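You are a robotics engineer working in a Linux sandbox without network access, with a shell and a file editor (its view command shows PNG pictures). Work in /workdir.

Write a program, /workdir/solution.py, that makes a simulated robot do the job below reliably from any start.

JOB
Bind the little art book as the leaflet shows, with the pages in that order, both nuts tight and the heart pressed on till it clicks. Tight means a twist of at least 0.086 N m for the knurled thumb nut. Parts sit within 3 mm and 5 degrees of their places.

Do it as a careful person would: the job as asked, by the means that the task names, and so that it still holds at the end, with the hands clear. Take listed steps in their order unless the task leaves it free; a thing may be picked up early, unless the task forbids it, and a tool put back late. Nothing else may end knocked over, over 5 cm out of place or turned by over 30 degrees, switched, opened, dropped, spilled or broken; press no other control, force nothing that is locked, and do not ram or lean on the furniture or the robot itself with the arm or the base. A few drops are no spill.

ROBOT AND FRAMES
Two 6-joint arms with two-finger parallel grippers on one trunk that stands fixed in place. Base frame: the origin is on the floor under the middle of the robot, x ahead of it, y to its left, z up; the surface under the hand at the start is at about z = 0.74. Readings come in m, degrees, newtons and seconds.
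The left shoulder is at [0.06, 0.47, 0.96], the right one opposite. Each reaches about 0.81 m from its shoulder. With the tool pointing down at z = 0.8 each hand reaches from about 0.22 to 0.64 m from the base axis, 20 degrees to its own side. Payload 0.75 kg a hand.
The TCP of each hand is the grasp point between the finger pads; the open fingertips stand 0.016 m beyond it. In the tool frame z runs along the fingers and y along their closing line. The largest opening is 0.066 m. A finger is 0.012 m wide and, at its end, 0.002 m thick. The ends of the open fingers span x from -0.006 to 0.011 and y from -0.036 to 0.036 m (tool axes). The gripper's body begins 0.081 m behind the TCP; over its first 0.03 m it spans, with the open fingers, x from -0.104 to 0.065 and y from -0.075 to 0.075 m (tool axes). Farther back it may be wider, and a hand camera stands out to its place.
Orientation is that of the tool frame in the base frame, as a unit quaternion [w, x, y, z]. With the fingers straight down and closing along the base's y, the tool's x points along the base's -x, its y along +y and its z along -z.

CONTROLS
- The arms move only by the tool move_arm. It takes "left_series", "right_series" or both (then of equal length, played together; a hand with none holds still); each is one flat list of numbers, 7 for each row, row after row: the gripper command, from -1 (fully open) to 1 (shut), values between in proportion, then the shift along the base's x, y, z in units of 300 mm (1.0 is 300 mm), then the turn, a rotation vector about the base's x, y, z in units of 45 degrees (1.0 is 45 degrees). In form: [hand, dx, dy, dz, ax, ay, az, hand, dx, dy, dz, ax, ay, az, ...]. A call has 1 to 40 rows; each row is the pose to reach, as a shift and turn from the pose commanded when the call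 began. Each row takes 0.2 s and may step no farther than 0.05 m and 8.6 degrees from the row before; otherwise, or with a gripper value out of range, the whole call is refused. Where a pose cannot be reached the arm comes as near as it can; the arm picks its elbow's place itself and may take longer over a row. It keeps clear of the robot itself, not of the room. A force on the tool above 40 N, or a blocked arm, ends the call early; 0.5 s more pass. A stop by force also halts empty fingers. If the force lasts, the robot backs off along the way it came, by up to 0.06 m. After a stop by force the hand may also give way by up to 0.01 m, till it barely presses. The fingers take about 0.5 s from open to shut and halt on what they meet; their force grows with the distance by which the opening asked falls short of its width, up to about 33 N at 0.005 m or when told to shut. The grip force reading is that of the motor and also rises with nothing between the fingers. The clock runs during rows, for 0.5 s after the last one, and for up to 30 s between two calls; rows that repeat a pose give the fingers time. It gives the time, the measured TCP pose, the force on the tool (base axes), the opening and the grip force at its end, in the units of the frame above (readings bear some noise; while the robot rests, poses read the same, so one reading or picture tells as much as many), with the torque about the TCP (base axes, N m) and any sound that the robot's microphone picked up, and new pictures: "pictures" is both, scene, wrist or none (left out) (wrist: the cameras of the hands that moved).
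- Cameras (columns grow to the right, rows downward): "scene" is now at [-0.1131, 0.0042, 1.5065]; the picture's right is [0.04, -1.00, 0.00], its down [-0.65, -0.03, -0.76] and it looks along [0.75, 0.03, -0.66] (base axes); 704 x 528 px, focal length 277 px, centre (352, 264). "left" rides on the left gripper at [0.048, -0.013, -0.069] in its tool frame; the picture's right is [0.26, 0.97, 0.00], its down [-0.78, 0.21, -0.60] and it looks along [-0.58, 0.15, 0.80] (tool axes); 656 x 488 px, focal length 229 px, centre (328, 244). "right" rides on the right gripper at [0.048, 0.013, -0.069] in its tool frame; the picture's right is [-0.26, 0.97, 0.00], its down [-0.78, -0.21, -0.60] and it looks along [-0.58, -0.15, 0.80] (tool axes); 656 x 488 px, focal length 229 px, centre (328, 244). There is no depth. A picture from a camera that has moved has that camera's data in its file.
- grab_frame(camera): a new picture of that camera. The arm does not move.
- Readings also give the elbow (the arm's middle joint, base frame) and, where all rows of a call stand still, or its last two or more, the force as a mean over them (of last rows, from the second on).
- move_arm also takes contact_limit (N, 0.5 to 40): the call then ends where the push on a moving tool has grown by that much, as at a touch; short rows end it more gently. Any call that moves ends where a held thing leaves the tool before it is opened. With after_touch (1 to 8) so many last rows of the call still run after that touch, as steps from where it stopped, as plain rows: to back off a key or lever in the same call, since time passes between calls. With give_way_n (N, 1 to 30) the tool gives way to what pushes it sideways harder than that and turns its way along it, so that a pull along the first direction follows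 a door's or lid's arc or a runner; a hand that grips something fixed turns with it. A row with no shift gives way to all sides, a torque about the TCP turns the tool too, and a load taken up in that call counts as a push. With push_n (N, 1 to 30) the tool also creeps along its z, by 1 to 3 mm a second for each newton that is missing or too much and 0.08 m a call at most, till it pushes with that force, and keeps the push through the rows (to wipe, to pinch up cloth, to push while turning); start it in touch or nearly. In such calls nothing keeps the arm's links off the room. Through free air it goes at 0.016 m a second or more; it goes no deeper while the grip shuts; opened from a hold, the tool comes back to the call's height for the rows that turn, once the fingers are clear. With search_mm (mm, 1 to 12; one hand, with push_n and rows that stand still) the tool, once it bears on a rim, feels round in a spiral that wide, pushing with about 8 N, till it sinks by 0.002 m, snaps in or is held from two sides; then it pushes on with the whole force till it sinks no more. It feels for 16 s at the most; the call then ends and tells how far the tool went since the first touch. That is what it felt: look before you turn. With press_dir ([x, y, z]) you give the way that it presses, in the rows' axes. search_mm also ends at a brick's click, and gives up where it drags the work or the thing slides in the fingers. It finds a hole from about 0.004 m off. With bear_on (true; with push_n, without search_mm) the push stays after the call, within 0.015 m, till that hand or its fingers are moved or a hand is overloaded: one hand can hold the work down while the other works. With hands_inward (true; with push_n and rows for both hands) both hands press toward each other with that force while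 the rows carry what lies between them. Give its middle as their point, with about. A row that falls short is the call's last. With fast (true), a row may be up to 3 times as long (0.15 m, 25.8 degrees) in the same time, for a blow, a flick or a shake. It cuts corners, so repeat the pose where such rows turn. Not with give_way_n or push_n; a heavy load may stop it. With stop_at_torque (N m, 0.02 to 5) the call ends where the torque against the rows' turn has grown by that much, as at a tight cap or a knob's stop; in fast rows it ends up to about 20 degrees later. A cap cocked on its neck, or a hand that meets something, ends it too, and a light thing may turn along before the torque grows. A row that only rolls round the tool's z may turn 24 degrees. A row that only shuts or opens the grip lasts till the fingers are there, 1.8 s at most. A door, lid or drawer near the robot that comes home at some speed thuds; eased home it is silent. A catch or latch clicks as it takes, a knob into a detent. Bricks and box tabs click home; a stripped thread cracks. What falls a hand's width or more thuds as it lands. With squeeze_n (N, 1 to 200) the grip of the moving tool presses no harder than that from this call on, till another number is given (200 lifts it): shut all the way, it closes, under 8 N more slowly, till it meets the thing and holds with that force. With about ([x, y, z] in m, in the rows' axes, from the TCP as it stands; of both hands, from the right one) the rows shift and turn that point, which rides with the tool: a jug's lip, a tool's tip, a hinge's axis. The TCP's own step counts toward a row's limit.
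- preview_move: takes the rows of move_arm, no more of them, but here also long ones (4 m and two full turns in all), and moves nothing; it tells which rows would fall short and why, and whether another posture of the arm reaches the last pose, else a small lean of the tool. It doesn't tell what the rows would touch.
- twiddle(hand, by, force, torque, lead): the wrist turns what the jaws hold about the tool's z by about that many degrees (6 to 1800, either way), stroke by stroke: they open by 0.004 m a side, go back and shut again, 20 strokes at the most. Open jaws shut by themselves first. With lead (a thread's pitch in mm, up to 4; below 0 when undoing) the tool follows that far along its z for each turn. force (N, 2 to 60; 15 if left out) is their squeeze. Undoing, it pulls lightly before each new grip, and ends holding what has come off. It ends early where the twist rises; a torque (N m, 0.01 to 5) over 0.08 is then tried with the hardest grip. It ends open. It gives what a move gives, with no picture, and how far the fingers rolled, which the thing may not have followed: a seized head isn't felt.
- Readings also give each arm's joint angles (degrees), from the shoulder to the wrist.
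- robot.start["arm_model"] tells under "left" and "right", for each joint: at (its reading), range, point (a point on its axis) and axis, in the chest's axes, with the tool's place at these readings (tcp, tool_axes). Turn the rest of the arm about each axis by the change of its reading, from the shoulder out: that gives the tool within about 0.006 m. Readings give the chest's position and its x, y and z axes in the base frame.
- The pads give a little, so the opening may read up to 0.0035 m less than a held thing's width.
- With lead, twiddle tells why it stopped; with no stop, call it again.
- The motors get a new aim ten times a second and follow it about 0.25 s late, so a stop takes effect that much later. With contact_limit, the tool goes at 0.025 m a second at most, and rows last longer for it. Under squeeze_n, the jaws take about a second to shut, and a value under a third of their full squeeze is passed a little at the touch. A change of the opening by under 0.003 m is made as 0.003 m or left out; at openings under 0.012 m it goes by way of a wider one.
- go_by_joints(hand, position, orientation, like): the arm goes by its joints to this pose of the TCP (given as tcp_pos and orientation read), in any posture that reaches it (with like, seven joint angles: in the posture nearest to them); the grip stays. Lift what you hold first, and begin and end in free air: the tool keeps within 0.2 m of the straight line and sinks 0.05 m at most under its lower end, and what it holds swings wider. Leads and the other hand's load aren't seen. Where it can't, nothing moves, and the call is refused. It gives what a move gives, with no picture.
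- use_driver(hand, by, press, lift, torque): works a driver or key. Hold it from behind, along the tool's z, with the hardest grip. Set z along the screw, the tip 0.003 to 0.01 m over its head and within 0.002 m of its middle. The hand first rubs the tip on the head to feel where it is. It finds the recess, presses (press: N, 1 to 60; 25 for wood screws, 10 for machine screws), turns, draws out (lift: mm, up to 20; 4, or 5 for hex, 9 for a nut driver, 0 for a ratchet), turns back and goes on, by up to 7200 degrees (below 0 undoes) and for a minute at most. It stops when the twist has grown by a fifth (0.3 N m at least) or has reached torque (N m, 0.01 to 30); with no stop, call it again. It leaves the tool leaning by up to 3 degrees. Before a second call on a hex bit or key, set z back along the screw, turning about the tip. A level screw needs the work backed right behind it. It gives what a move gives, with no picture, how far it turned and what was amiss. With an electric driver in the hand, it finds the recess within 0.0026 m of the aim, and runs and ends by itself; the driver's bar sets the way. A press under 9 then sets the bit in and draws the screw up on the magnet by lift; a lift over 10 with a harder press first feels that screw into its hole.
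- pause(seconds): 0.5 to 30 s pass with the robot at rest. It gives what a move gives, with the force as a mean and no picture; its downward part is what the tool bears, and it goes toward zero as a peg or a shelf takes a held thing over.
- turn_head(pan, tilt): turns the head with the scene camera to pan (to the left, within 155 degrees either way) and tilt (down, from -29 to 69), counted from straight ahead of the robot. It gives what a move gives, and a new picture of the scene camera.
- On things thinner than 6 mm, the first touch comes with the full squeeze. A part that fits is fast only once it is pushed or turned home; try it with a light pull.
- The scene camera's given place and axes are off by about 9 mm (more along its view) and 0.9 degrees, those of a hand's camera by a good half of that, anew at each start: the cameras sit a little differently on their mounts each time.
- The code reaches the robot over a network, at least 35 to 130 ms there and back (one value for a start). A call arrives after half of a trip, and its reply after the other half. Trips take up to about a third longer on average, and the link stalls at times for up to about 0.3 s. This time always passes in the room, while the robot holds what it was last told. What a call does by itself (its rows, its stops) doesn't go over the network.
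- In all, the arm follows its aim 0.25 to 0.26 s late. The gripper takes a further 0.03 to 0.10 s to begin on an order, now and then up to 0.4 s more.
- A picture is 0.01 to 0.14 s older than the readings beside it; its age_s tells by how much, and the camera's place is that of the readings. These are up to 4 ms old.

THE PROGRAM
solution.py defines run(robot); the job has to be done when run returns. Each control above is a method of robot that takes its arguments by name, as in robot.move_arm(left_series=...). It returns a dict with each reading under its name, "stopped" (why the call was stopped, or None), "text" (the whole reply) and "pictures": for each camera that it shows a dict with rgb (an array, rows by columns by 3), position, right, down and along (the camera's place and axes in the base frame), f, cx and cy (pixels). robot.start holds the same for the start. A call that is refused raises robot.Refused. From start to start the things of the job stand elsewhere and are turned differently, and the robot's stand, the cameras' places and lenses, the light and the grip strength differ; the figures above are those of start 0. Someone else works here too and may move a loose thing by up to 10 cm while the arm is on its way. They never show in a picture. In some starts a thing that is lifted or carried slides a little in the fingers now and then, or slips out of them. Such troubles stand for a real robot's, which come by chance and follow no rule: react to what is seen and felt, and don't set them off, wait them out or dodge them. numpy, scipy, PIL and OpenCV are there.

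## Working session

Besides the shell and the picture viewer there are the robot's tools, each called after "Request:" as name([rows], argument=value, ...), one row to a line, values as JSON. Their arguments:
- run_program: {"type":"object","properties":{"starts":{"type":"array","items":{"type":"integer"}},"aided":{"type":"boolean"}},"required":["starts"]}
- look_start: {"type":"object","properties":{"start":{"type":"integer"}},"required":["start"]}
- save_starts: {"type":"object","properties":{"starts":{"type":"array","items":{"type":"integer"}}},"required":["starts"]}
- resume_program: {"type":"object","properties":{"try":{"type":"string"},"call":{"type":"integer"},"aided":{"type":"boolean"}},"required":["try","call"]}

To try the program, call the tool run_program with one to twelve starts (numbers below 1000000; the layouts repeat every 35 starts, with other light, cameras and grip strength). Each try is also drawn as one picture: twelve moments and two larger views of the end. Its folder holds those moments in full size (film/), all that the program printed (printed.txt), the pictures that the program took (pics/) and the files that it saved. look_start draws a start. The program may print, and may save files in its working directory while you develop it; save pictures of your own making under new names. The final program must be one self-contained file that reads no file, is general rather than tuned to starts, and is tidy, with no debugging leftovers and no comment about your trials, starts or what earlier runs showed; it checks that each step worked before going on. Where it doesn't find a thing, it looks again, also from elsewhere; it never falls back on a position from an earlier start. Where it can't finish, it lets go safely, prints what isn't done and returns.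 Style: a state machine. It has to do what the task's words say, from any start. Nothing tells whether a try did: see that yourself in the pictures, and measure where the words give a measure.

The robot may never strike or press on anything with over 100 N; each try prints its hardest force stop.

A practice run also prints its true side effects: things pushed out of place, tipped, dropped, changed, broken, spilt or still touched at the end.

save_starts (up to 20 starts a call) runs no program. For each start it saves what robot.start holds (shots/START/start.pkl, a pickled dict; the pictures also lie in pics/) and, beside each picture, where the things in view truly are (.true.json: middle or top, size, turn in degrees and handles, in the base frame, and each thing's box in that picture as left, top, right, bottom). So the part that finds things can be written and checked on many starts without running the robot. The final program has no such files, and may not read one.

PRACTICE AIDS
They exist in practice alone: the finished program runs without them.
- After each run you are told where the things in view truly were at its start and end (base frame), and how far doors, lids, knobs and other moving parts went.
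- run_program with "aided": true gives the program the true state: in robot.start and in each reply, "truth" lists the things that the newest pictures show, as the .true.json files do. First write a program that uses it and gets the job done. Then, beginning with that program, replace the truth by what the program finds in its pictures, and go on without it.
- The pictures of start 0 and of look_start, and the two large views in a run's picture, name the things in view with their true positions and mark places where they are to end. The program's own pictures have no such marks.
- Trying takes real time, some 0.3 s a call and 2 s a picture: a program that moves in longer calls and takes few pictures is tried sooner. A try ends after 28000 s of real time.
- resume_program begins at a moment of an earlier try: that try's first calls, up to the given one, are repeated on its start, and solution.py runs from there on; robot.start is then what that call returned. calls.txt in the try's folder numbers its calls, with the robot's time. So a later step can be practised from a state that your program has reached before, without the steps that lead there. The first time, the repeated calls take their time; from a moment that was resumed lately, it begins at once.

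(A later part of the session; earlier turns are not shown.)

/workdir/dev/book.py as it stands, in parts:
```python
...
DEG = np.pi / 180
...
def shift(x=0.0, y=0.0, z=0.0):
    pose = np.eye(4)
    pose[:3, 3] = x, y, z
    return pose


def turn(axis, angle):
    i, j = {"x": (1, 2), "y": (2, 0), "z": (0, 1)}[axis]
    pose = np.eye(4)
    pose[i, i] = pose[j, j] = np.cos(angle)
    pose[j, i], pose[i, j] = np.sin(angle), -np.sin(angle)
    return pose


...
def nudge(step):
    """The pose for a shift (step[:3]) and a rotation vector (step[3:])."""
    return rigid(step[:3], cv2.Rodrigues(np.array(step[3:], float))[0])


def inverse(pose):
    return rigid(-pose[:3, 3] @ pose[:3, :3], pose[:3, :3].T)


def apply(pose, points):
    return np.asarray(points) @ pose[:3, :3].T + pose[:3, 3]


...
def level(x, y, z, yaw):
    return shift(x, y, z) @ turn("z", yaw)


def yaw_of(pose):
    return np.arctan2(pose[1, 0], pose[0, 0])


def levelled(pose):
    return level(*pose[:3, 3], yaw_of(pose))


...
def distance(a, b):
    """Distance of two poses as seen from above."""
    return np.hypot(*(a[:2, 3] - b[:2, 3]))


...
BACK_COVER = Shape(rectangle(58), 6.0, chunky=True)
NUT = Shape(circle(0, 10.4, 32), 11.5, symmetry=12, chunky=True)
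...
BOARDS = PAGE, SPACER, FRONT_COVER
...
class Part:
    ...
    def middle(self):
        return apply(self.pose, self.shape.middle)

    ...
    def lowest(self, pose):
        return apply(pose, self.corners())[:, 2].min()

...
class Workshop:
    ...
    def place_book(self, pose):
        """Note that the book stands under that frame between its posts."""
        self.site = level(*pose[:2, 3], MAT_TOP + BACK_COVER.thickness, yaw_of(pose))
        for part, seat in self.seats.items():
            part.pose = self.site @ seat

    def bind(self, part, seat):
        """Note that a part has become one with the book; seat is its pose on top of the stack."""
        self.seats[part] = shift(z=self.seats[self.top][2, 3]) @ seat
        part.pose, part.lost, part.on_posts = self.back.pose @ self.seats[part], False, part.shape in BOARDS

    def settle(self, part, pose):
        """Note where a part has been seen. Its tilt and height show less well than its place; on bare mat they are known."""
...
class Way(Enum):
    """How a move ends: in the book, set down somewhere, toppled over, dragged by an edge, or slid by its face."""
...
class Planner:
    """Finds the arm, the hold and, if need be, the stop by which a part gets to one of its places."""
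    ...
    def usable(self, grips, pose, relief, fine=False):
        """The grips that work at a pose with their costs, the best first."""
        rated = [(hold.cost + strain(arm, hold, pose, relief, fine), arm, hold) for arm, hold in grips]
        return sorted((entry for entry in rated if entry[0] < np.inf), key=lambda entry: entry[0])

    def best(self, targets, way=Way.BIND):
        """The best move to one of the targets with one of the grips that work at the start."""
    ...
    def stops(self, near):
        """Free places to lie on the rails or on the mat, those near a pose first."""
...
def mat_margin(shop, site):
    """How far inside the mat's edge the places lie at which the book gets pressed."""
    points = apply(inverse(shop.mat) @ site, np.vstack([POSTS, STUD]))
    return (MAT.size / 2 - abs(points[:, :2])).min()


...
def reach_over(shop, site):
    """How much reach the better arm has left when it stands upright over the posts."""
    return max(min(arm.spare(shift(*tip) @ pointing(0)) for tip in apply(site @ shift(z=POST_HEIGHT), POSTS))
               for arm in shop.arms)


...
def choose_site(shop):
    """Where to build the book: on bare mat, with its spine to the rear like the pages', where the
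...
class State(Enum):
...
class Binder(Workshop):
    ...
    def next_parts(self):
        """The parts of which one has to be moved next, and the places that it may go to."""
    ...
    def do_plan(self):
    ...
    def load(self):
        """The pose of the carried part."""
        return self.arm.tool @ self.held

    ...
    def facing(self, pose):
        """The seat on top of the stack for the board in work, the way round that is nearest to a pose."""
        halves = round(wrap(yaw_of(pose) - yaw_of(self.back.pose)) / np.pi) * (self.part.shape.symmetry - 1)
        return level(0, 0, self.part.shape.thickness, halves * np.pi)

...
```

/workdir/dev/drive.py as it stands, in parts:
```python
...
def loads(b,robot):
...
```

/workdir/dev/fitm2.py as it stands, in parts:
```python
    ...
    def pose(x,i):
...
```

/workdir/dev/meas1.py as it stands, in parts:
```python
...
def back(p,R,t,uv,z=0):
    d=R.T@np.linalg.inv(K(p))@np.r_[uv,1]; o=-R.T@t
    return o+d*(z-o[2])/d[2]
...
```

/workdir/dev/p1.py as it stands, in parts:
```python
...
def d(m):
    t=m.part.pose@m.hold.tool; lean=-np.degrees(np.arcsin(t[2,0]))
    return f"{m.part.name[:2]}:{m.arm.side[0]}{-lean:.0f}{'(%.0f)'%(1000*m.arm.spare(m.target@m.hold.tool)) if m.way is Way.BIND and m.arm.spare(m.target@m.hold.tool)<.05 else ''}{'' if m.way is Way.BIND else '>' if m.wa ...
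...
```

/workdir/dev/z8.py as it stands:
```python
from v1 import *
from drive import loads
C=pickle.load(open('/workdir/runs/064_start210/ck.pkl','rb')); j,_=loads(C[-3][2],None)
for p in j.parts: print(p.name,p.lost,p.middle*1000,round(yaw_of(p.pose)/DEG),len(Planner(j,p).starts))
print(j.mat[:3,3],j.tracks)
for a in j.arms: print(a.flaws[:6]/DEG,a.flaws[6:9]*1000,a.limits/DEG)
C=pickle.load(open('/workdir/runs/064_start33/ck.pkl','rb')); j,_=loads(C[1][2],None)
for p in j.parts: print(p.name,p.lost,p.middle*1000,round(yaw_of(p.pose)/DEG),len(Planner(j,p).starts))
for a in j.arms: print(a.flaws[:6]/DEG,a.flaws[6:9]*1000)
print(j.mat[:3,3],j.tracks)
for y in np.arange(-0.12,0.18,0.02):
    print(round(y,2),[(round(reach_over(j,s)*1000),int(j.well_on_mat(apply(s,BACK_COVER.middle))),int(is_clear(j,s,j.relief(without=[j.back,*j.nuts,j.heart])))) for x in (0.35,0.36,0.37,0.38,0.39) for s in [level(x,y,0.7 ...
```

```bash
cd /workdir; cat src/a_core.py | sed -n 1,330p
```

```text
"""Bind the art book: stack pages, spacers and front cover on the posts, screw on the nuts, press on the heart."""

import contextlib
import functools
import itertools
from dataclasses import dataclass, replace
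from enum import Enum, auto

import cv2
import numpy as np
from scipy.ndimage import gaussian_filter1d, map_coordinates
from scipy.spatial.transform import Rotation

np.set_printoptions(linewidth=200, suppress=True)  #DEV
MM = 0.001
DEG = np.pi / 180


def log(*a):  #DEV
    with open("notes.txt", "a") as f:  #DEV
        print(*[np.round(x, 2) if isinstance(x, (np.ndarray, float, np.floating)) else x for x in a], file=f)  #DEV


class Setback(Exception):
    """A step has not worked; the state machine decides how to go on."""


# ---------------------------------------------------------------------------------------------
# Poses, as 4 x 4 matrices
# ---------------------------------------------------------------------------------------------

def shift(x=0.0, y=0.0, z=0.0):
    pose = np.eye(4)
    pose[:3, 3] = x, y, z
    return pose


def turn(axis, angle):
    i, j = {"x": (1, 2), "y": (2, 0), "z": (0, 1)}[axis]
    pose = np.eye(4)
    pose[i, i] = pose[j, j] = np.cos(angle)
    pose[j, i], pose[i, j] = np.sin(angle), -np.sin(angle)
    return pose


def rigid(position, rotation):
    pose = shift(*position)
    pose[:3, :3] = rotation
    return pose


def nudge(step):
    """The pose for a shift (step[:3]) and a rotation vector (step[3:])."""
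    return rigid(step[:3], cv2.Rodrigues(np.array(step[3:], float))[0])


def inverse(pose):
    return rigid(-pose[:3, 3] @ pose[:3, :3], pose[:3, :3].T)


def apply(pose, points):
    return np.asarray(points) @ pose[:3, :3].T + pose[:3, 3]


def gap(start, end):
    """Shift and rotation vector from one pose to another, in the axes that both are given in."""
    rotation = Rotation.from_matrix(end[:3, :3] @ start[:3, :3].T)
    return np.r_[end[:3, 3] - start[:3, 3], rotation.as_rotvec()]


def moved(pose, step):
    """The pose after a step as gap gives it."""
    return rigid(pose[:3, 3] + step[:3], nudge(step)[:3, :3] @ pose[:3, :3])


def level(x, y, z, yaw):
    return shift(x, y, z) @ turn("z", yaw)


def yaw_of(pose):
    return np.arctan2(pose[1, 0], pose[0, 0])


def levelled(pose):
    return level(*pose[:3, 3], yaw_of(pose))


def wrap(angle):
    return (angle + np.pi) % (2 * np.pi) - np.pi


def distance(a, b):
    """Distance of two poses as seen from above."""
    return np.hypot(*(a[:2, 3] - b[:2, 3]))


def pointing(yaw, lean=0.0):
    """A tool that points down. At yaw 0 its camera is on the robot's side; a lean about the
    closing line takes the wrist toward the camera's side."""
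    return turn("z", yaw) @ turn("y", np.pi - lean)


# ---------------------------------------------------------------------------------------------
# The arms
# ---------------------------------------------------------------------------------------------

UPPER_ARM = np.array([0.06, 0.0, 0.3])
FOREARM, HAND = 0.3, 0.1998
WRIST_REACH = 0.595
FULL_OPENING, ROLL_RANGE = 0.066, 158 * DEG
FINGERTIP, PAD_WIDTH = np.array([3.4, 0.0, 16.3]) * MM, 13 * MM
LINK_MASSES = 0.8, 0.7, 0.9
# A joint trails its aim by sag + sense * friction; both grow with the joint's load (deg, deg / N m).
SAG = np.array([[0, -0.146, 0.457, 0.016, 0, 0], [0, -0.139, -0.3, -0.67, -0.24, 0]]) * DEG
COMPLIANCE = np.array([1.2, 0.22, 0.27, 1.0, 0.35, 7.0]) * DEG
FRICTION = np.array([[0.18, 0.104, 0.2, 0.05, 0.05, 0.3], [0, 0.081, 0.053, 0.34, 0.39, 0]]) * DEG


def pose_read(reply, side):
    w, x, y, z = reply[side + "_orientation"]
    return rigid(reply[side + "_tcp_pos"], Rotation.from_quat([x, y, z, w]).as_matrix())


def camera_given(picture):
    axes = np.array([picture["right"], picture["down"], picture["along"]]).T
    return rigid(picture["position"], Rotation.from_matrix(axes).as_matrix())


class Arm:
    """One arm: its kinematics, the flaws of its readings, and moves that make up for friction."""

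    # The flaws are what the readings do not show: joint zeros, the shoulder's pose, the camera's mount.
    spread = np.r_[[3 * DEG] * 6, [6 * MM] * 3, [0.5 * DEG] * 3, [5 * MM] * 3, [0.5 * DEG] * 3]

    def __init__(self, robot, side):
        self.robot, self.side = robot, side
        self.sign = 1 if side == "left" else -1
        model = robot.start["arm_model"][side]
        self.shoulder = np.round(np.add(robot.start["chest position"], model["point"][1]), 3)
        self.limits = np.delete(model["range"], 2, axis=0).T * DEG
        self.mount = rigid(
            np.array([47.8, -12.7 * self.sign, -69.4]) * MM,
            Rotation.from_matrix([[0.2559 * self.sign, -0.7756, -0.5772],
                                  [0.9667, 0.2053 * self.sign, 0.1528 * self.sign],
                                  [0.0, -0.5969, 0.8022]]).as_matrix())
        self.flaws = np.zeros(18)
        self.grip, self.clicked = -1.0, False
        self.bias, self.pictures = np.zeros(3), 0
        self.extra_lag = {1: np.zeros(6), -1: np.zeros(6)}
        self.note(robot.start)
        self.lose_aim()

    # Kinematics

    def chain(self, q):
        """The frames of the six joints for the ideal arm; the last one is the tool's."""
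        base = shift(*self.shoulder) @ turn("z", -self.sign * q[0])
        upper = base @ turn("y", q[1])
        elbow = upper @ shift(*UPPER_ARM) @ turn("y", q[2])
        fore = elbow @ shift(z=FOREARM) @ turn("z", -self.sign * q[3])
        wrist = fore @ turn("y", q[4])
        return base, upper, elbow, fore, wrist, wrist @ shift(z=HAND) @ turn("z", -self.sign * q[5])

    def ideal_joints(self, tool):
        wrist = tool[:3, 3] - HAND * tool[:3, 2] - self.shoulder
        span, upper = np.linalg.norm(wrist), np.linalg.norm(UPPER_ARM)
        kink = np.arctan2(UPPER_ARM[0], UPPER_ARM[2])
        bend = np.arccos(np.clip((span**2 - upper**2 - FOREARM**2) / (2 * upper * FOREARM), -1, 1))
        pan = np.arctan2(wrist[1], wrist[0])
        lift = (np.arccos(wrist[2] / span) - kink
                - np.arctan2(FOREARM * np.sin(bend), upper + FOREARM * np.cos(bend)))
        rest = (turn("z", pan) @ turn("y", lift + bend + kink))[:3, :3].T @ tool[:3, :3]
        return np.array([-self.sign * pan, lift, bend + kink,
                         -self.sign * np.arctan2(rest[1, 2], rest[0, 2]),
                         np.arccos(np.clip(rest[2, 2], -1, 1)),
                         -self.sign * np.arctan2(rest[2, 1], -rest[2, 0])])

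    def footing(self, flaws):
        return shift(*self.shoulder) @ nudge(flaws[6:12]) @ shift(*-self.shoulder)

    def tool_at(self, q, flaws=None):
        """Where the tool truly is when the joints read q."""
        flaws = self.flaws if flaws is None else flaws
        return self.footing(flaws) @ self.chain(q + flaws[:6])[-1]

    def camera_in_tool(self):
        return moved(self.mount, self.flaws[12:])

    def camera_at(self, q, flaws):
        return self.tool_at(q, flaws) @ moved(self.mount, flaws[12:])

    def joints_for(self, tool):
        """The joint readings that truly put the tool there."""
        return self.ideal_joints(inverse(self.footing(self.flaws)) @ tool) - self.flaws[:6]

    def spare(self, tool):
        """How much reach is left at that pose; negative where the arm cannot get there."""
        q = self.joints_for(tool)
        margins = np.minimum(q - self.limits[0], self.limits[1] - q)
        if np.delete(margins, 1).min() < 4 * DEG:
            return -1.0
        wrist = apply(inverse(self.footing(self.flaws)) @ tool, [0, 0, -HAND])
        return min(WRIST_REACH - np.linalg.norm(wrist - self.shoulder),
                   WRIST_REACH - np.linalg.norm(self.chain(q)[3][:3, 3] - self.shoulder) + 6 * MM,
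                   0.3 * (margins[1] - 0.7 * DEG), 0.2 * (q[4] - 9 * DEG))

    def outward(self, tool):
        """The level direction from the shoulder to the wrist."""
        way = (apply(tool, [0, 0, -HAND]) - self.shoulder) * [1, 1, 0]
        return way / np.linalg.norm(way)

    def drawn_in(self, tool):
        """That pose, moved toward the shoulder if it lies a little out of reach."""
        return shift(*self.outward(tool) * 1.3 * np.clip(self.spare(tool), -0.1, 0)) @ tool

    @property
    def tool(self):
        return self.tool_at(self.joints)

    def torques(self, frames, point, weight):
        """What a weight at a point does about each joint's axis."""
        axes = [frame[:3, 1] if k in (1, 2, 4) else -self.sign * frame[:3, 2] for k, frame in enumerate(frames)]
        return (axes * np.cross(point - np.array(frames)[:, :3, 3], [0, 0, -weight])).sum(1)

    def lag(self, q, sense):
        """How far each joint's aim has to lie beyond q while the joint runs in that sense."""
        frames = self.chain(q)
        _, shoulder, elbow, wrist, *_ = (frame[:3, 3] for frame in frames)
        centres = (shoulder + elbow) / 2, (elbow + wrist) / 2, apply(frames[4], [0, 0, 0.08])
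        load = sum(self.torques(frames, centre, 9.81 * mass) * (np.arange(6) < joints)
                   for mass, centre, joints in zip(LINK_MASSES, centres, (2, 3, 5)))
        extra = ((1 + sense) * self.extra_lag[1] + (1 - sense) * self.extra_lag[-1]) / 2
        return SAG[0] + SAG[1] * load + sense * (FRICTION[0] + FRICTION[1] * abs(load)) + extra

    # Moves

    def note(self, reply):
        """Take in a reply. Joint angles and tool pose are both rounded, so they are fitted together."""
        self.reply = reply
        q = np.delete(reply[self.side + "_joint angles"], 2) * DEG
        here, rounding = self.chain(q)[-1], np.array([0.1 * MM] * 3 + [0.115 * DEG] * 3)
        slopes = np.array([gap(here, self.chain(q + 1e-4 * unit)[-1]) / 1e-4 / rounding for unit in np.eye(6)]).T
        miss = gap(here, shift(*self.bias) @ pose_read(reply, self.side)) / rounding
        self.joints = q + np.linalg.solve(slopes.T @ slopes + np.eye(6) / (0.1 * DEG) ** 2, slopes.T @ miss)
        self.opening = reply[self.side + "_grip_width"]
        self.force = np.array(reply[self.side + "_force"])  #DEV
        self.clicked |= any(sound in reply["text"] for sound in ("click", "snap"))
        if [l for l in reply["text"].split("\n") if "heard" in l]:  #DEV
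            log("  SOUND", [l for l in reply["text"].split("\n") if not l.startswith(("left", "right", "chest", "head", "t:"))], [k for k in reply if not k.startswith(("left", "right"))])  #DEV
        return reply

    def photograph(self):
        """Take a picture. The camera's place in it shows by how much the tool's reading is biased."""
        picture = self.robot.grab_frame(camera=self.side)["pictures"][self.side]
        self.pictures += 1
        bias = gap(pose_read(self.reply, self.side), camera_given(picture) @ inverse(self.mount))[:3]
        self.bias += (np.clip(bias, -2 * MM, 2 * MM) - self.bias) / self.pictures
        return picture

    def lose_aim(self):
        """Rows count from the motors' last aim. After a stop it can only be estimated."""
        self.sense, self.preload, self.aim_known = np.zeros(6), 0.0, False
        self.aim = self.chain(self.joints + self.lag(self.joints, self.sense))[-1]

    def take_aim(self):
        """Give the arm an absolute aim at its present place, so that later rows have a known origin."""
        self.lose_aim()
        self.aim_known = True
        x, y, z, w = Rotation.from_matrix(self.aim[:3, :3]).as_quat().tolist()
        self.note(self.robot.go_by_joints(hand=self.side, position=self.aim[:3, 3].tolist(), orientation=[w, x, y, z]))

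    def play(self, aims, **options):
        """Play aims (poses of the ideal arm) as rows. Returns whether they ran without a stop on torque."""
        for first in range(0, len(aims), 40):
            rows = []
            for aim in aims[first:first + 40]:
                step = gap(self.aim, aim) / ([0.3] * 3 + [45 * DEG] * 3)
                rows += [float(self.grip), *np.round(step, 7).tolist()]
            self.note(self.robot.move_arm(**{self.side + "_series": rows}, **options))
            self.aim = aim
            stopped = self.reply["stopped"] or "out of reach" in self.reply["text"] and "out of reach"
            if stopped:
                log("   STOPPED", stopped, [line for line in self.reply["text"].split("\n") if "reach" in line])  #DEV
                self.lose_aim()
                if "torque grew" in stopped:
                    return False
                raise Setback("a move was cut short: " + stopped)
        return True

    def line(self, start, end, shares):
        """Poses on the straight way between two others; the tool turns as the joints take it."""
        first, last = self.joints_for(start), self.joints_for(end)
        return [rigid(start[:3, 3] + share * (end - start)[:3, 3], self.tool_at(first + share * (last - first))[:3, :3])
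                for share in shares]

    def glide(self, *goals, speed=0.12):
        """Take the tool along straight lines through true poses; good to a millimetre or two."""
        aims, here, self.preload = [self.aim], self.tool, 0.0
        q = start = last = self.joints
        for goal in goals:
            way, change = (goal - here)[:3, 3], self.joints_for(goal) - self.joints_for(here)
            rows = int(max(np.linalg.norm(way) / (0.2 * speed), abs(change).max() / (6 * DEG))) + 2
            for pose in self.line(here, goal, (1 - np.cos(np.linspace(0, np.pi, rows + 1)[1:])) / 2):
                q = self.joints_for(pose)
                running = abs(q - last) > 0.05 * DEG
                self.sense, last = np.where(running, np.sign(q - last), self.sense), np.where(running, q, last)
                origin = aims[-1]
                step = gap(origin, self.chain(q + self.lag(q, self.sense))[-1])
                pieces = int(max(np.linalg.norm(step[:3]) / 0.045, np.linalg.norm(step[3:]) / (8 * DEG))) + 1
                aims += [moved(origin, step * (k + 1) / pieces) for k in range(pieces)]
            here = goal
        self.play(aims[1:])
        miss = np.clip(q - self.joints, -0.4 * DEG, 0.4 * DEG) * (abs(q - start) > 0.5 * DEG)
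        for sense, extra in self.extra_lag.items():
            extra += 0.15 * miss * (self.sense == sense)

    def rise(self, height):
        self.glide(self.drawn_in(shift(z=height) @ self.tool), speed=0.07)

    def creep(self, step):
        """Shift the aim without turning it. The motors follow that far more finely than a turn,
        provided that the joints already run in that sense."""
        ideal = self.chain(self.joints)[-1]
        probes = [self.ideal_joints(shift(*unit * MM) @ ideal) for unit in np.eye(3)]
        slopes = np.array([self.tool_at(q)[:3, 3] - self.tool[:3, 3] for q in probes]).T / MM
        before = self.joints
        self.play([shift(*np.linalg.solve(slopes, step)) @ self.aim])
        self.sense = np.where(abs(self.joints - before) > 0.15 * DEG, np.sign(self.joints - before), self.sense)

    def approach(self, tool):
```

```bash
cd /workdir; cat dev/p1.py dev/p2.py dev/p4.py; ls shots | head -50 | tr '\n' ' '; nproc; ls runs | tail -30 | tr '\n' ' '
```

```text
import sys; sys.path.insert(0,'/workdir/dev')
from book import *
import json,glob,pickle,time
class R: pass
def world(s,rng):
    r=R(); r.start=pickle.load(open(f'/workdir/shots/{s}/start.pkl','rb')); w=Binder(r)
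    T={}
    for f in glob.glob(f'/workdir/shots/{s}/pics/*.true.json'):
        for t in json.load(open(f))['things']: T[(t['name'],tuple(t['centre']))]=t
    g=lambda n:[t for k,t in T.items() if k[0]==n]
    def P(t,sh,z): return level(*t['centre'][:2],z,t['yaw']*DEG)@shift(*-sh.middle)
    w.back.pose=P(g('back cover')[0],BACK_COVER,.752); w.front.pose=P(g('front cover')[0],FRONT_COVER,.757)
    F=level(*w.front.middle,yaw_of(w.front.pose)+np.pi/2)
    for p,(x,y) in zip(w.pages,((-100,350),(-200,495),(-100,0),(0,495),(-200,0),(-200,350),(-100,495))): p.pose=level(*apply(F,[x*MM,y*MM,0])[:2],.7555,yaw_of(w.front.pose))@shift(*-PAGE.middle)
    for k,p in enumerate(w.spacers): p.pose=level(*apply(F,[(-235+46*k)*MM,-.145,0])[:2],.757,yaw_of(w.front.pose)+np.pi)
    done=[]
    for p in (*w.nuts,w.heart):
        while True:
            c=apply(F,[rng.uniform(-.25,.05),rng.uniform(.07,.28),0])
            if np.hypot(*(c-w.back.middle)[:2])>.09 and all(np.hypot(*(c-d)[:2])>.05 for d in done): break
        done.append(c); p.pose=level(*c[:2],MAT_TOP+p.shape.thickness,rng.uniform(-3.2,3.2))
    for p in w.parts: p.lost=False
    import book; f=book.fit; book.fit=lambda v,p,g,*a:(g,0,0); w.enter_mat(w.pages+w.spacers,[]); book.fit=f; return w
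def d(m):
    t=m.part.pose@m.hold.tool; lean=-np.degrees(np.arcsin(t[2,0]))
    return f"{m.part.name[:2]}:{m.arm.side[0]}{-lean:.0f}{'(%.0f)'%(1000*m.arm.spare(m.target@m.hold.tool)) if m.way is Way.BIND and m.arm.spare(m.target@m.hold.tool)<.05 else ''}{'' if m.way is Way.BIND else '>' if m.way is Way.SET_DOWN else 'D%.0f/%.0f'%(1000*distance(m.part.pose,m.target),m.hold.opening*1000)}"
if __name__=='__main__':
  import book; book.log=lambda *a:None
  for s in map(int,sys.argv[1:]):
    t=time.time(); w=world(s%100,np.random.default_rng(s)); out=[]
    for k in range(40):
        if w.do_plan() is State.FINISH: break
        m=w.move; out.append(d(m)); p=m.part
        if m.way is not Way.BIND or p is w.back: p.pose=m.target
        elif p.shape in BOARDS: w.place_book(w.back.pose); w.bind(p,w.facing(m.target))
        else: w.bind(p,inverse(w.stack_top)@m.target)
    print(s,(w.back.middle[:2]*1000).round(),' '.join(out),w.complaints,len(w.loose),f'{time.time()-t:.0f}s',flush=True)
# small parts on the mat's edges: is there a first move, and can the hand look and travel?
from p1 import *
import book; book.log=lambda *a:None
def edge_pose(w,p,rng,side):
    v=rng.uniform(158,174 if side<0 else 182) if rng.random()<.7 else rng.uniform(174,186); u=rng.uniform(-200,130); yaw=rng.uniform(-3.2,3.2)
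    o=p.shape.outlines[0]-p.shape.middle[:2]; r=(o@turn('z',yaw)[:2,:2].T)[:,1]*side; r=r.max()*1000; rin=-(o@turn('z',yaw)[:2,:2].T*side)[:,1].min()*1000; d=v-165
    th=0 if d<0 or d>rin else np.arcsin(min(6/(r+d),.55)); z=0 if d<0 else -6 if d>rin else -d*np.tan(th)
    return w.mat@shift(u*MM,side*v*MM,z*MM)@turn('x',-side*th)@turn('z',yaw)@shift(z=p.shape.thickness)@shift(*-p.shape.middle),np.degrees(th)
for s in map(int,sys.argv[1:]):
    rng=np.random.default_rng(s); w=world(s%100,rng); w.site=choose_site(w); t=time.time(); out=[]
    if (w.mat[:3,1]@[1,0,0])<0: w.mat=w.mat@turn('z',np.pi)
    for k in range(16):
        p=[w.nuts[0],w.heart][k%2]; keep=p.pose; p.pose,th=edge_pose(w,p,rng,-1 if k<10 else 1)
        if not w.occupied(p,p.pose):
            pl=Planner(w,p); m=pl.aside([])
            c=(p.middle*1000).round().astype(int)
            if not m: out.append(f'\n   NONE {p.name} {c} th{th:.0f} starts {len(pl.starts)}')
            else:
                t_=p.pose@m.hold.tool; out.append(f'{p.name[0]}{c[0]}:{m.arm.side[0]}{np.degrees(np.arccos(-t_[2,2])):.0f}/{m.hold.depth*1000:.0f}/{len(pl.starts)}')
        p.pose=keep
    print(s,*out,f'{time.time()-t:.0f}s',flush=True)
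# planner Monte Carlo: random mat places, noisy poses, perfect execution
from p1 import *
import book; book.log=lambda *a:None
exec(open('p2.py').read().split('for s in map')[0].split('import book;')[1].split('\n',1)[1])
def rworld(seed):
    rng=np.random.default_rng(seed); r=R(); r.start=pickle.load(open(f'/workdir/shots/{seed%20}/start.pkl','rb')); w=Binder(r)
    for a in w.arms: a.flaws[:6]=rng.normal(0,1,6)*[1,.3,.3,2.5,2,1.5]*DEG; a.flaws[6:9]=rng.normal(0,3,3)*MM
    F=level(rng.uniform(.465,.6) if seed%10 else rng.uniform(.6,.645),rng.uniform(-.2,.14) if seed%10 else rng.uniform(-.1,0),0,rng.uniform(-5,5)*DEG); yaw=yaw_of(F)-np.pi/2
    w.front.pose=level(*F[:2,3],.757,yaw)@shift(*-PAGE.middle)
    for p,(x,y) in zip(w.pages,((-100,350),(-200,495),(-100,0),(0,495),(-200,0),(-200,350),(-100,495))): p.pose=level(*apply(F,[x*MM,y*MM,0])[:2],.7555,yaw+rng.choice([-2,2])*DEG)@shift(*-PAGE.middle)
    for k,p in enumerate(w.spacers): p.pose=level(*apply(F,[(-235+46*k)*MM,-.145,0])[:2],.757,yaw+np.pi)
    w.back.pose=level(*apply(F,[rng.uniform(-.2,.05),rng.uniform(.15,.2) if rng.random()<.7 else rng.uniform(.13,.22),0])[:2],.752,rng.uniform(-3.2,3.2))@shift(*-BACK_COVER.middle)
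    for p in w.parts: p.lost=p.pose is None
    f=book.fit; book.fit=lambda v,p,g,*a:(g,0,0); w.enter_mat(w.pages+w.spacers,[]); book.fit=f
    if (w.mat[:3,1]@[1,0,0])<0: w.mat=w.mat@turn('z',np.pi)
    done=[]
    for p in (*w.nuts,w.heart):
        while True:
            if rng.random()<.2: p.pose,_=edge_pose(w,p,rng,rng.choice([-1,1]))
            else: p.pose=level(*apply(F,[rng.uniform(-.25,.05),rng.uniform(.075,.275),0])[:2],MAT_TOP+p.shape.thickness,rng.uniform(-3.2,3.2))
            c=p.middle; l=apply(inverse(F),c)
            if .07<l[1]<.28 and (abs(apply(inverse(w.back.pose),c)-BACK_COVER.middle)[:2]>BACK_COVER.size/2+.025).any() and all(np.hypot(*(c-d)[:2])>.045 for d in done): break
        done.append(c); p.lost=False
    return w,rng
for s in range(int(sys.argv[1]),int(sys.argv[2])):
    t=time.time(); w,rng=rworld(s); out=[]; first=f'front {(w.front.middle[:2]*1000).round()} back {(w.back.middle[:2]*1000).round()} small {[(p.middle[:2]*1000).round().astype(int).tolist() for p in (*w.nuts,w.heart)]}'
    for k in range(60):
        w.steps=0; st=w.do_plan()
        if st is State.SEARCH: w.part.lost=False; continue
        if st is State.FINISH: break
        m=w.move; out.append(d(m)); p=m.part
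        if p is w.back and m.way is Way.BIND: w.place_book(m.target)
        elif m.way is not Way.BIND:
            p.pose=(levelled(m.target) if m.way is Way.DRAG else level(*m.target[:2,3],p.lowest(m.target)+p.shape.thickness,yaw_of(m.target)))@nudge(rng.normal(0,1,6)*[2e-3,2e-3,4e-4,.015,.015,.03]); w.settle(p,p.pose)
        elif p.shape in BOARDS: w.place_book(w.back.pose@shift(*rng.normal(0,.7e-3,2))); w.bind(p,w.facing(m.target))
        else:
            w.bind(p,inverse(w.stack_top)@m.target)
            if p.shape is NUT: w.place_book(w.back.pose@shift(*rng.normal(0,8e-3,2))@turn('z',-rng.uniform(5,20)*DEG))
    print(s,'OK' if not w.loose else 'FAIL',len(out),f'{time.time()-t:.0f}s',*([first,' '.join(out),w.complaints] if w.loose or len(out)>34 else []),flush=True)
0 1 10 11 12 13 14 15 16 17 18 19 2 3 4 5 6 7 8 9 2
060_start191 060_start193 061_start20 061_start21 061_start22 061_start23 061_start24 061_start25 061_start26 061_start27 061_start28 061_start29 061_start30 061_start31 062_start20 063_start210 063_start211 063_start213 063_start215 063_start217 063_start220 063_start222 063_start225 063_start32 063_start33 063_start34 063_start55 064_start210 064_start32 064_start33 
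```

```bash
cd /workdir/dev; timeout 300 python3 z8.py 2>&1 | head -70; sed -n 1,75p ../src/d_room.py
```

```text
blue page False [406.84 141.44 754.5 ] -89 103
purple page False [417.44 417.67 755.5 ] -91 107
pink page False [529.77 -74.29 755.5 ] -87 36
orange page False [617.29 422.79 755.5 ] -91 104
yellow page False [429.77 -76.69 755.5 ] -87 96
green page False [421.14 272.64 755.5 ] -91 87
red page False [517.36 420.24 755.5 ] -87 107
spacer False [ 579.15 -218.27  756.63] 91 44
spacer False [ 671.31 -216.05  756.46] 91 0
spacer False [ 395.27 -222.45  757.  ] 91 72
spacer False [ 533.03 -219.2   756.75] 91 61
spacer False [ 625.19 -217.21  756.64] 91 19
spacer False [ 486.87 -220.33  756.67] 91 69
spacer False [ 441.2  -221.33  757.  ] 91 72
back cover False [406.84 141.44 752.  ] -89 291
front cover False [629.64 -72.   756.12] -88 0
nut False [525.68 174.22 757.5 ] 0 395
nut False [452.92  32.42 757.5 ] 0 433
heart False [409.41  53.88 756.12] 172 339
[0.53 0.1  0.75] [np.float64(-0.31953069661830974), np.float64(-0.1744386268999722), np.float64(0.1750935875953843), np.float64(0.32004747673397477)]
[ 0.19  0.24 -0.13 -1.2   1.94 -1.59] [-0.29  0.01  0.37] [[-175. -104.    2. -175. -105. -175.]
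 [ 175.   70.  178.  175.  126.  175.]]
[-1.09  0.05 -0.07  3.49  2.02 -1.58] [ 0.01  0.15 -0.18] [[-175. -104.    2. -175. -105. -175.]
 [ 175.   70.  178.  175.  126.  175.]]
blue page False [515.56 185.1  755.5 ] -91 78
purple page False [422.35 334.77 755.5 ] -95 107
pink page False [ 499.1  -164.07  755.5 ] -91 78
orange page False [622.23 325.38 755.5 ] -95 68
yellow page False [ 399.25 -159.43  755.5 ] -91 105
green page False [415.57 189.74 755.5 ] -95 105
red page False [522.25 329.99 755.5 ] -91 107
spacer False [ 629.82 -315.35  757.  ] 87 38
spacer False [ 492.22 -308.9   757.  ] 87 72
spacer False [ 538.14 -311.1   757.  ] 87 72
spacer False [ 584.   -313.19  757.  ] 87 60
spacer False [ 446.31 -306.77  757.  ] 87 72
spacer False [ 354.47 -302.51  757.  ] 87 72
spacer False [ 400.4  -304.64  757.  ] 87 72
back cover False [549.    33.78 752.  ] -127 62
front cover False [ 598.7  -169.01  756.5 ] -93 24
nut False [599.35 243.35 757.59] 0 361
nut False [649.09 -82.15 757.57] 17 18
heart False [637.56  46.89 756.58] -43 0
[ 0.07 -0.37 -0.21  1.58 -2.34  3.33] [-0.64 -0.07  0.33]
[-0.36  0.07 -0.03 -0.77  0.72 -5.12] [0.35 0.72 1.25]
[0.51 0.01 0.75] [np.float64(-0.31967858877404726), np.float64(-0.17455968834403865), np.float64(0.17499214485854503), np.float64(0.3199981944630765)]
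-0.12 [(98, 0, 0), (92, 0, 0), (86, 1, 0), (79, 1, 0), (72, 1, 0)]
-0.1 [(83, 0, 0), (77, 0, 0), (70, 1, 0), (64, 1, 0), (57, 1, 0)]
-0.08 [(67, 0, 0), (61, 0, 0), (55, 0, 0), (49, 1, 0), (42, 1, 0)]
-0.06 [(51, 0, 0), (45, 0, 0), (39, 0, 0), (33, 1, 0), (27, 1, 0)]
-0.04 [(34, 0, 0), (29, 0, 0), (23, 0, 0), (17, 1, 0), (11, 1, 0)]
-0.02 [(17, 0, 1), (12, 0, 1), (6, 0, 1), (1, 1, 1), (-5, 1, 1)]
0.0 [(1, 0, 1), (-5, 0, 1), (-10, 0, 1), (-26, 1, 1), (-26, 1, 1)]
0.02 [(17, 0, 1), (11, 0, 1), (6, 0, 1), (0, 1, 1), (-6, 1, 1)]
0.04 [(33, 0, 1), (28, 0, 1), (22, 0, 1), (16, 1, 1), (10, 1, 1)]
0.06 [(50, 0, 1), (44, 0, 1), (38, 0, 1), (32, 1, 1), (26, 1, 1)]
0.08 [(66, 0, 0), (60, 0, 0), (54, 0, 0), (48, 1, 0), (42, 1, 0)]
0.1 [(82, 0, 0), (76, 0, 0), (70, 0, 0), (63, 1, 0), (57, 1, 0)]
0.12 [(98, 0, 0), (91, 0, 0), (85, 0, 0), (79, 0, 0), (72, 1, 0)]
0.14 [(113, 0, 0), (107, 0, 0), (100, 0, 0), (93, 0, 0), (87, 1, 0)]
0.16 [(128, 0, 0), (122, 0, 0), (115, 0, 0), (108, 0, 0), (101, 1, 0)]
# ---------------------------------------------------------------------------------------------
# Room to move
# ---------------------------------------------------------------------------------------------

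STAND_FRONT, STAND_TOP = 0.168, 0.83
BODY = np.array([[x, y, z] for z in (-75, -110, -160, -220) for x in np.linspace(-110, 70, 16)
                 for y in np.linspace(-80, 80, 15) if z == -75 or abs(y) == 80 or x in (-110, 70)]) * MM


@functools.lru_cache
def hand_points(opening, fineness=8):
    lines = [np.linspace(a, b, fineness) for piece in FINGER_PIECES for a, b in itertools.combinations(piece, 2)]
    finger = np.concatenate(lines) * MM + [0, opening / 2, 0]
    return np.concatenate([finger, finger * [1, -1, 1], BODY])


def keeps_off_stand(arm, tool, opening):
    """The robot will not bring a hand, as it reckons it, close to its own stand."""
    if tool[0, 3] > 0.4:
        return True
    x, _, z = apply(arm.chain(arm.joints_for(tool))[-1], hand_points(opening)).T
    return not np.any((x < STAND_FRONT + 15 * MM) & (z < STAND_TOP + 15 * MM))


class Relief:
    """The heights of what is on the table, as a grid."""

    cell, low = 1.5 * MM, np.array([0.0, -0.7])

    def __init__(self, other=None):
        self.heights = np.full((700, 1100), TABLE_TOP, np.float32) if other is None else other.heights.copy()

    def cells(self, points):
        return np.clip(np.round((points[..., :2] - self.low) / self.cell), 0, [699, 1099]).astype(np.int32)

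    def add(self, corners, margin, z=None):
        """Enter a convex body with a margin round it; it is as high as its highest corner."""
        hull = cv2.convexHull(self.cells(np.asarray(corners))[:, ::-1].copy())
        mask = cv2.fillConvexPoly(np.zeros(self.heights.shape, np.uint8), hull, 1)
        cv2.polylines(mask, [hull], True, 1, max(1, round(2 * margin / self.cell)))
        np.maximum(self.heights, np.max(corners, axis=0)[2] if z is None else z, out=self.heights, where=mask > 0)

    def clearance(self, points):
        rows, columns = self.cells(points).T
        return (points[:, 2] - self.heights[rows, columns]).min()
```

```bash
cd /workdir; ls runs/*/ck.pkl | sed 's#runs/##; s#/ck.pkl##' | awk -F_start '{print $2%35, $0}' | sort -n | awk '{a[$1]=$2} END{for(k in a) print k,a[k]}' | sort -n | tr '\n' ';'; echo; grep -n "BACK_COVER =\|^MAT\|^POSTS\|^STUD\|TABLE_TOP\b.*=\|^HEART\|^NUT\|^SPACER\|^PAGE =" -A1 src/b_parts.py | head -50; sed -n '/^class Part/,$p' src/b_parts.py
```

```text
0 064_start210;1 058_start141;2 060_start177;3 057_start143;4 060_start179;5 060_start180;6 060_start181;7 057_start147;8 060_start183;9 060_start184;10 059_start150;11 060_start186;12 057_start152;13 060_start188;14 060_start189;15 057_start155;16 060_start191;17 057_start157;18 060_start193;19 055_start89;20 062_start20;21 061_start21;22 061_start22;23 061_start23;24 061_start24;25 061_start25;26 061_start26;27 061_start27;28 061_start28;29 061_start29;30 061_start30;31 061_start31;32 064_start32;33 064_start33;
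5:TABLE_TOP, MAT_TOP, RAIL_TOP = 0.74, 0.746, 0.753
6:POSTS = np.array([[-36.0, 0.0, 0.0], [36.0, 0.0, 0.0]]) * MM
7-PAGE_ORDER = "blue", "purple", "pink", "orange", "yellow", "green", "red"
--
84:PAGE = Shape(rectangle(58), 2.5, HOLES)
85:SPACER = Shape(rectangle(18), 4.0, HOLES, symmetry=2)
86-FRONT_COVER = Shape(rectangle(58), 4.0)
87:BACK_COVER = Shape(rectangle(58), 6.0, chunky=True)
88:NUT = Shape(circle(0, 10.4, 32), 11.5, symmetry=12, chunky=True)
89:HEART = Shape(heart_outline(), 10.5, chunky=True)
90:MAT = Shape([[-400, -165], [400, -165], [400, 165], [-400, 165]], 6.0, chunky=True)
91-BOARDS = PAGE, SPACER, FRONT_COVER
--
93:STUD = np.array([0.0, -28.0, 4.0]) * MM
94:HEART_SEAT = shift(*STUD[:2], HEART.thickness) @ shift(*-HEART.middle)
95-
class Part:
    """A part and where it was last seen; it is lost while that is in doubt."""
    name: str
    shape: Shape
    colours: tuple
    pose: np.ndarray = None
    lost: bool = True
    on_posts: bool = False
    face_down: bool = False
    fumbles: tuple = ()  # the holds that have failed where it lies

    @property
    def middle(self):
        return apply(self.pose, self.shape.middle)

    def corners(self):
        """The corners of the body in its own frame."""
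        return np.array([[x, y, z] for x, y in self.shape.outlines[0] for z in (0, -self.shape.thickness)])

    def lowest(self, pose):
        return apply(pose, self.corners())[:, 2].min()

    def shuns(self, hold):
        """Whether holds much like this one have failed twice."""
        steps = [gap(hold.tool, tried.tool) for tried in self.fumbles]
        return sum(np.linalg.norm(step[:3]) < 10 * MM and np.linalg.norm(step[3:]) < 12 * DEG for step in steps) >= 2

    def lies_on(self, other):
        local = apply(inverse(other.pose) @ self.pose, self.underside()) - other.shape.middle
        over = (abs(local[:, :2]) < other.shape.size / 2 - 2 * MM).all(1)
        return over.any() and local[over, 2].mean() > -(self.shape.thickness + other.shape.thickness) / 2

    def underside(self):
        """Points all over the part's bottom face, in its own frame."""
        rim = self.shape.points - self.shape.middle
        return np.concatenate([rim, rim / 2]) + self.shape.middle - [0, 0, self.shape.thickness]
```

```bash
cd /workdir; cat runs/063_start32/printed.txt | head; grep -n "PLAN\|sunk\|gripped\|lifted\|seen\|site" runs/064_start32/notes.txt | head -40; ls runs/063_start32 runs/063_start32/film; sed -n 60,130p runs/063_start32/calls.txt | cut -c1-110
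```

```text
Setback in PICK: the fingers have not closed on the heart.
Nut 2 holds against 0.25 N m.
Nut 1 holds against 0.34 N m.
Nut 2 holds against 0.26 N m.
No hand can take the heart where it lies. Not done: heart.
17:@ 84 PLAN 99
18:site [363.71  70.21 751.72]
19:PLAN nut left SET_DOWN [313.8  270.54 757.6 ] [421.96 184.12 757.86] 0.0
22:  seen [ 1.07  0.03 -0.92] [-0.94  4.02 -0.09]
30:  sunk 0.45 [-0.18 -0.39 -0.45]
31:  gripped 19.8 30.0
32:  lifted 19.8
42:@ 110 PLAN 118
43:PLAN heart right SET_DOWN [658.89 -53.21 753.87] [485.54  22.94 760.24] 5.01
46:  seen [ 2.24  1.4  -2.77] [-3.9  -0.28 -6.34]
54:  sunk 0.18 [ 1.5  -0.62  1.32]
55:  gripped 25.2 29.9
56:  lifted 25.2
66:@ 138 PLAN 140
67:PLAN back cover left BIND [341.02 147.01 752.  ] [383.7   70.52 751.72] 0.37
70:  seen [-0.1   0.13  0.  ] [ 0.   0.  -0.2]
78:  sunk 0.35 [-0.66  0.83 -0.35]
79:  gripped 3.6 29.7
80:  lifted 3.6
92:@ 173 PLAN 164
93:PLAN blue page left BIND [478.   273.61 755.5 ] [382.94  70.1  760.  ] 0.0
96:  seen [ 0.07 -0.22 -0.39] [ 0.14  0.28 -0.09]
105:  sunk 0.41 [ 0.39 -0.23 -0.41]
106:  gripped 57.2 13.9
107:  lifted 57.2
135:@ 221 PLAN 194
136:PLAN spacer right BIND [ 531.3  -220.47  757.  ] [383.36  70.48 761.5 ] 0.62
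139:  seen [-0.19 -0.27 -1.17] [ 0.38  0.73 -0.01]
153:  sunk -0.28 [ 0.95 -0.34  0.28]
154:  gripped 17.3 14.7
155:  lifted 17.3
runs/063_start32:
calls.txt
film
film.png
pics
printed.txt
solution.py

runs/063_start32/film:
00_0s.png
01_55s.png
02_125s.png
03_215s.png
04_339s.png
05_520s.png
06_794s.png
07_986s.png
08_1219s.png
09_1513s.png
10_1963s.png
11_2323s.png
60 119.7 s grab_frame
61 125.0 s move_arm
62 125.1 s grab_frame
63 127.8 s move_arm
64 127.8 s grab_frame
65 130.9 s move_arm
66 131.0 s grab_frame
67 134.5 s move_arm
68 134.6 s grab_frame
69 136.9 s move_arm
70 136.9 s grab_frame
71 138.6 s move_arm
72 138.7 s grab_frame
73 142.1 s move_arm
74 142.2 s grab_frame
75 145.7 s move_arm
76 145.8 s grab_frame
77 150.1 s move_arm
78 150.2 s grab_frame
79 168.1 s move_arm
80 169.1 s move_arm
81 172.6 s move_arm
82 172.7 s grab_frame
83 175.1 s move_arm
84 175.2 s grab_frame
85 180.9 s move_arm
86 184.0 s move_arm
87 184.1 s grab_frame
88 185.4 s move_arm
89 185.5 s grab_frame
90 186.8 s move_arm
91 188.1 s move_arm
92 189.7 s move_arm
93 190.5 s move_arm
94 191.3 s move_arm
95 192.1 s move_arm
96 192.9 s move_arm
97 193.7 s move_arm
98 194.5 s move_arm
99 195.3 s move_arm
100 196.5 s move_arm
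101 197.9 s move_arm
102 200.8 s move_arm
103 200.9 s grab_frame
104 202.5 s move_arm
105 203.3 s move_arm
106 204.1 s move_arm
107 204.9 s move_arm
108 205.7 s move_arm
109 206.5 s move_arm
110 207.7 s move_arm
111 209.7 s move_arm
112 215.3 s move_arm
113 216.3 s move_arm
114 221.0 s move_arm
115 221.1 s grab_frame
116 222.3 s move_arm
117 222.4 s grab_frame
118 225.6 s move_arm
119 227.1 s move_arm
120 227.2 s grab_frame
121 228.6 s move_arm
122 228.7 s grab_frame
123 229.9 s move_arm
124 232.2 s move_arm
125 233.8 s move_arm
126 234.6 s move_arm
127 235.4 s move_arm
128 236.2 s move_arm
129 237.0 s move_arm
130 237.8 s move_arm
```

```bash
cd /workdir; ls runs/063_start32/pics | grep png | sed -n 48,70p | tr '\n' ' '; sed -n 130,150p runs/063_start32/calls.txt | tr '\n' ';'; cat > dev/p5.py <<'E'
# planner-only simulation from the checkpoints after the survey of real runs
from p1 import *
import book; book.log=lambda *a:None
from drive import loads
RUNS=dict(x.split() for x in '0 064_start210;1 058_start141;2 060_start177;3 057_start143;4 060_start179;5 060_start180;6 060_start181;7 057_start147;8 060_start183;9 060_start184;10 059_start150;11 060_start186;12 057_start152;13 060_start188;14 060_start189;15 057_start155;16 060_start191;17 057_start157;18 060_start193;19 055_start89;20 062_start20;21 061_start21;22 061_start22;23 061_start23;24 061_start24;25 061_start25;26 061_start26;27 061_start27;28 061_start28;29 061_start29;30 061_start30;31 061_start31;32 064_start32;33 064_start33'.split(';'))
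def first(layout,run=None):
    C=pickle.load(open(f'/workdir/runs/{run or RUNS[str(layout)]}/ck.pkl','rb'))
    w,_=loads(next(b for n,s,b in C if s=='PLAN'),None); return w
def simulate(w,rng,verbose=False):
    out=[]
    for k in range(70):
        w.steps=0; t=time.time(); st=w.do_plan()
        if st is State.SEARCH: w.part.lost=False; continue
        if st is State.FINISH: break
        m=w.move; out.append(d(m)+('%s'%(m.target[:2,3]*1000).round().astype(int).tolist() if m.way is not Way.BIND else '')); p=m.part
        if verbose: print(out[-1],round(m.cost,2),f'{time.time()-t:.1f}s',flush=True)
        if p is w.back and m.way is Way.BIND: w.place_book(m.target)
        elif m.way is not Way.BIND:
            p.pose=(levelled(m.target) if m.way in(Way.DRAG,Way.SLIDE) else level(*m.target[:2,3],p.lowest(m.target)+p.shape.thickness,yaw_of(m.target)))@nudge(rng.normal(0,1,6)*[2e-3,2e-3,4e-4,.015,.015,.03]); w.settle(p,p.pose)
        elif p.shape in BOARDS: w.place_book(w.back.pose@shift(*rng.normal(0,.7e-3,2))); w.bind(p,w.facing(m.target))
        else:
            w.bind(p,inverse(w.stack_top)@m.target)
            if p.shape is NUT: w.place_book(w.back.pose@shift(*rng.normal(0,8e-3,2))@turn('z',-rng.uniform(5,20)*DEG))
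    return out
if __name__=='__main__':
  for s in map(int,sys.argv[1:]):
    t=time.time(); w=first(s%35); rng=np.random.default_rng(s)
    if s>=35:
        for p in w.parts: p.pose=p.pose@nudge(rng.normal(0,1,6)*[1.5e-3,1.5e-3,0,0,0,.01])
        w.mat=w.mat@shift(*rng.normal(0,2e-3,2))
        for a in w.arms: a.flaws[:6]=rng.normal(0,1,6)*[1,.3,.3,2.5,2,2.5]*DEG
    t1=time.time(); site=choose_site(w); t1=time.time()-t1; w.site=site
    out=simulate(w,rng)
    print(s,s%35,'OK' if not w.loose else 'FAIL',len(out),f'{t1:.0f}+{time.time()-t:.0f}s','site',(apply(site,BACK_COVER.middle)[:2]*1000).round(),'reach',round(reach_over(w,site)*1000),'margin',round(mat_margin(w,site)*1000),*([' '.join(out),w.complaints] if w.loose or len(out)>31 else []),flush=True)
E
cd dev; timeout 500 python3 p5.py 0 35 70 105 140 2>&1 | tail -8
```

```text
1059_left.png 105_left.png 1078_left.png 1080_left.png 1097_left.png 1099_left.png 109_left.png 111_left.png 1156_left.png 1158_left.png 1181_left.png 1183_left.png 1206_left.png 1208_left.png 1230_left.png 1232_left.png 1235_left.png 1237_left.png 1250_left.png 1264_left.png 1266_left.png 1278_left.png 127_left.png 130 237.8 s move_arm;131 238.6 s move_arm;132 239.8 s move_arm;133 241.0 s move_arm;134 242.4 s move_arm;135 243.6 s move_arm;136 245.9 s move_arm;137 246.0 s grab_frame;138 247.1 s move_arm;139 248.5 s move_arm;140 248.6 s grab_frame;141 249.7 s move_arm;142 251.2 s move_arm;143 251.3 s grab_frame;144 255.6 s move_arm;145 256.8 s move_arm;146 261.5 s move_arm;147 261.6 s grab_frame;148 262.6 s move_arm;149 264.3 s move_arm;150 264.4 s grab_frame;0 0 FAIL 3 3+33s site [407. 143.] reach 76 margin 40 he:l-0>[409, 52] ba:l15 bl:l20 ['No hand can take the spacer where it lies.']
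35 0 FAIL 7 3+37s site [408. 143.] reach 76 margin 40 he:l-0>[409, 51] ba:l15 bl:l20 sp:r-0D140/66[257, -223] sp:l-41>[484, 274] sp:l21 pu:l20 ['No hand can take the spacer where it lies.']
70 0 FAIL 3 2+26s site [408. 146.] reach 77 margin 40 he:l-0>[410, 54] ba:l15 bl:l20 ['No hand can take the spacer where it lies.']
105 0 FAIL 6 2+26s site [407. 144.] reach 77 margin 40 he:l-0>[409, 53] ba:l15 bl:l20 sp:r-0D140/66[257, -220] sp:l41 pu:l20 ['No hand can take the spacer where it lies.']
140 0 FAIL 2 3+23s site [453. 149.] reach 47 margin 85 ba:l15 bl:l20 ['No hand can take the spacer where it lies.']
```

View /workdir/runs/063_start33/film/00_0s.png

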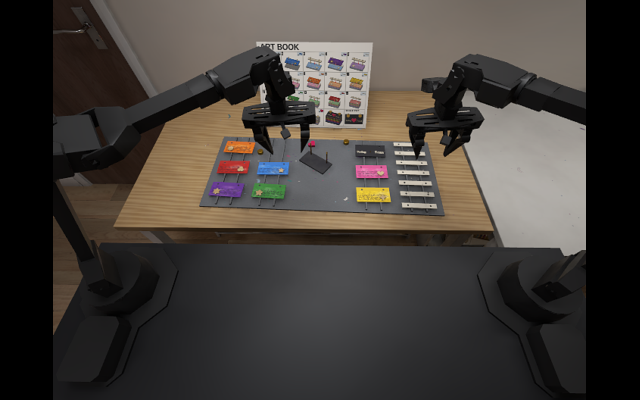

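```bash
cd /workdir/dev; cat > z9.py <<'E'
from p5 import *
C=pickle.load(open('/workdir/runs/064_start210/ck.pkl','rb')); j,_=loads(C[-3][2],None)
parts,places=j.next_parts()
p=min(parts,key=lambda p:p.middle[0]); pl=Planner(j,p)
ends=pl.ends(places); print(len(ends),{a.side for a,h in ends},{a.side for _,a,h in pl.starts})
n=0
for stop in pl.stops(places[0]):
    D=[round(distance(stop,shift(*a.shoulder)),3) for a in j.arms]
    if max(D)>0.72: continue
    on=pl.usable(ends,stop,pl.relief); mv=pl.best([stop],Way.SET_DOWN); n+=1
    if on or mv: print((stop[:3,3]*1000).round(),round(yaw_of(stop)/DEG),D,len(on),bool(mv))
print(n)
E
python3 z9.py > /tmp/z9.txt; head -1 /tmp/z9.txt; wc -l /tmp/z9.txt; grep -c True /tmp/z9.txt; grep True /tmp/z9.txt | head -30; grep -v True /tmp/z9.txt | sort -k2,2n | awk '{print}' | sort -t'[' -k2.6,2.11n | head -20; grep -h "PLAN spacer" ../runs/0*_start{0,35,70}/notes.txt | tail -16; ls -d ../runs/*_start{0,35,70} | tail -4
```

```text
44 {'left'} {'right'}
2 /tmp/z9.txt
0
44 {'left'} {'right'}
48
PLAN spacer left BIND [409.86  53.17 749.92] [472.06 144.04 761.5 ] 3.16
PLAN spacer right SET_DOWN [ 487.75 -221.59  757.  ] [430.11  43.69 749.92] 8.24
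PLAN spacer left BIND [430.11  43.69 749.92] [471.12 145.16 768.  ] 3.3
PLAN spacer right SET_DOWN [ 441.77 -222.72  757.  ] [409.86  53.17 749.92] 8.11
PLAN spacer left BIND [409.86  53.17 749.92] [470.49 145.59 774.5 ] 3.16
PLAN spacer right SET_DOWN [ 395.75 -223.86  757.  ] [409.86  53.17 749.92] 8.11
PLAN spacer left BIND [409.86  53.17 749.92] [469.57 146.   781.  ] 3.16
PLAN spacer right SET_DOWN [ 579.87 -219.38  757.  ] [413.29 -78.17 756.92] 0.77
PLAN spacer left BIND [413.29 -78.17 756.92] [467.87 148.35 787.5 ] 0.62
PLAN spacer left BIND [413.15 -78.73 755.57] [467.49 148.53 787.5 ] 0.66
PLAN spacer right SET_DOWN [ 625.98 -218.3   757.  ] [413.29 -78.17 756.92] 1.84
PLAN spacer left BIND [413.29 -78.17 756.92] [461.39 151.07 794.  ] 0.62
PLAN spacer right DRAG [ 672.14 -217.17  757.  ] [ 582.17 -219.15  757.  ] 4.0
PLAN spacer right SET_DOWN [ 582.17 -219.15  756.82] [413.29 -78.17 756.92] 0.78
PLAN spacer right SET_DOWN [ 588.74 -218.1   756.38] [413.29 -78.17 756.92] 0.9
PLAN spacer left BIND [413.29 -78.17 756.92] [458.61 151.04 800.5 ] 0.62
../runs/046_start0
../runs/048_start35
../runs/054_start70
../runs/055_start70
```

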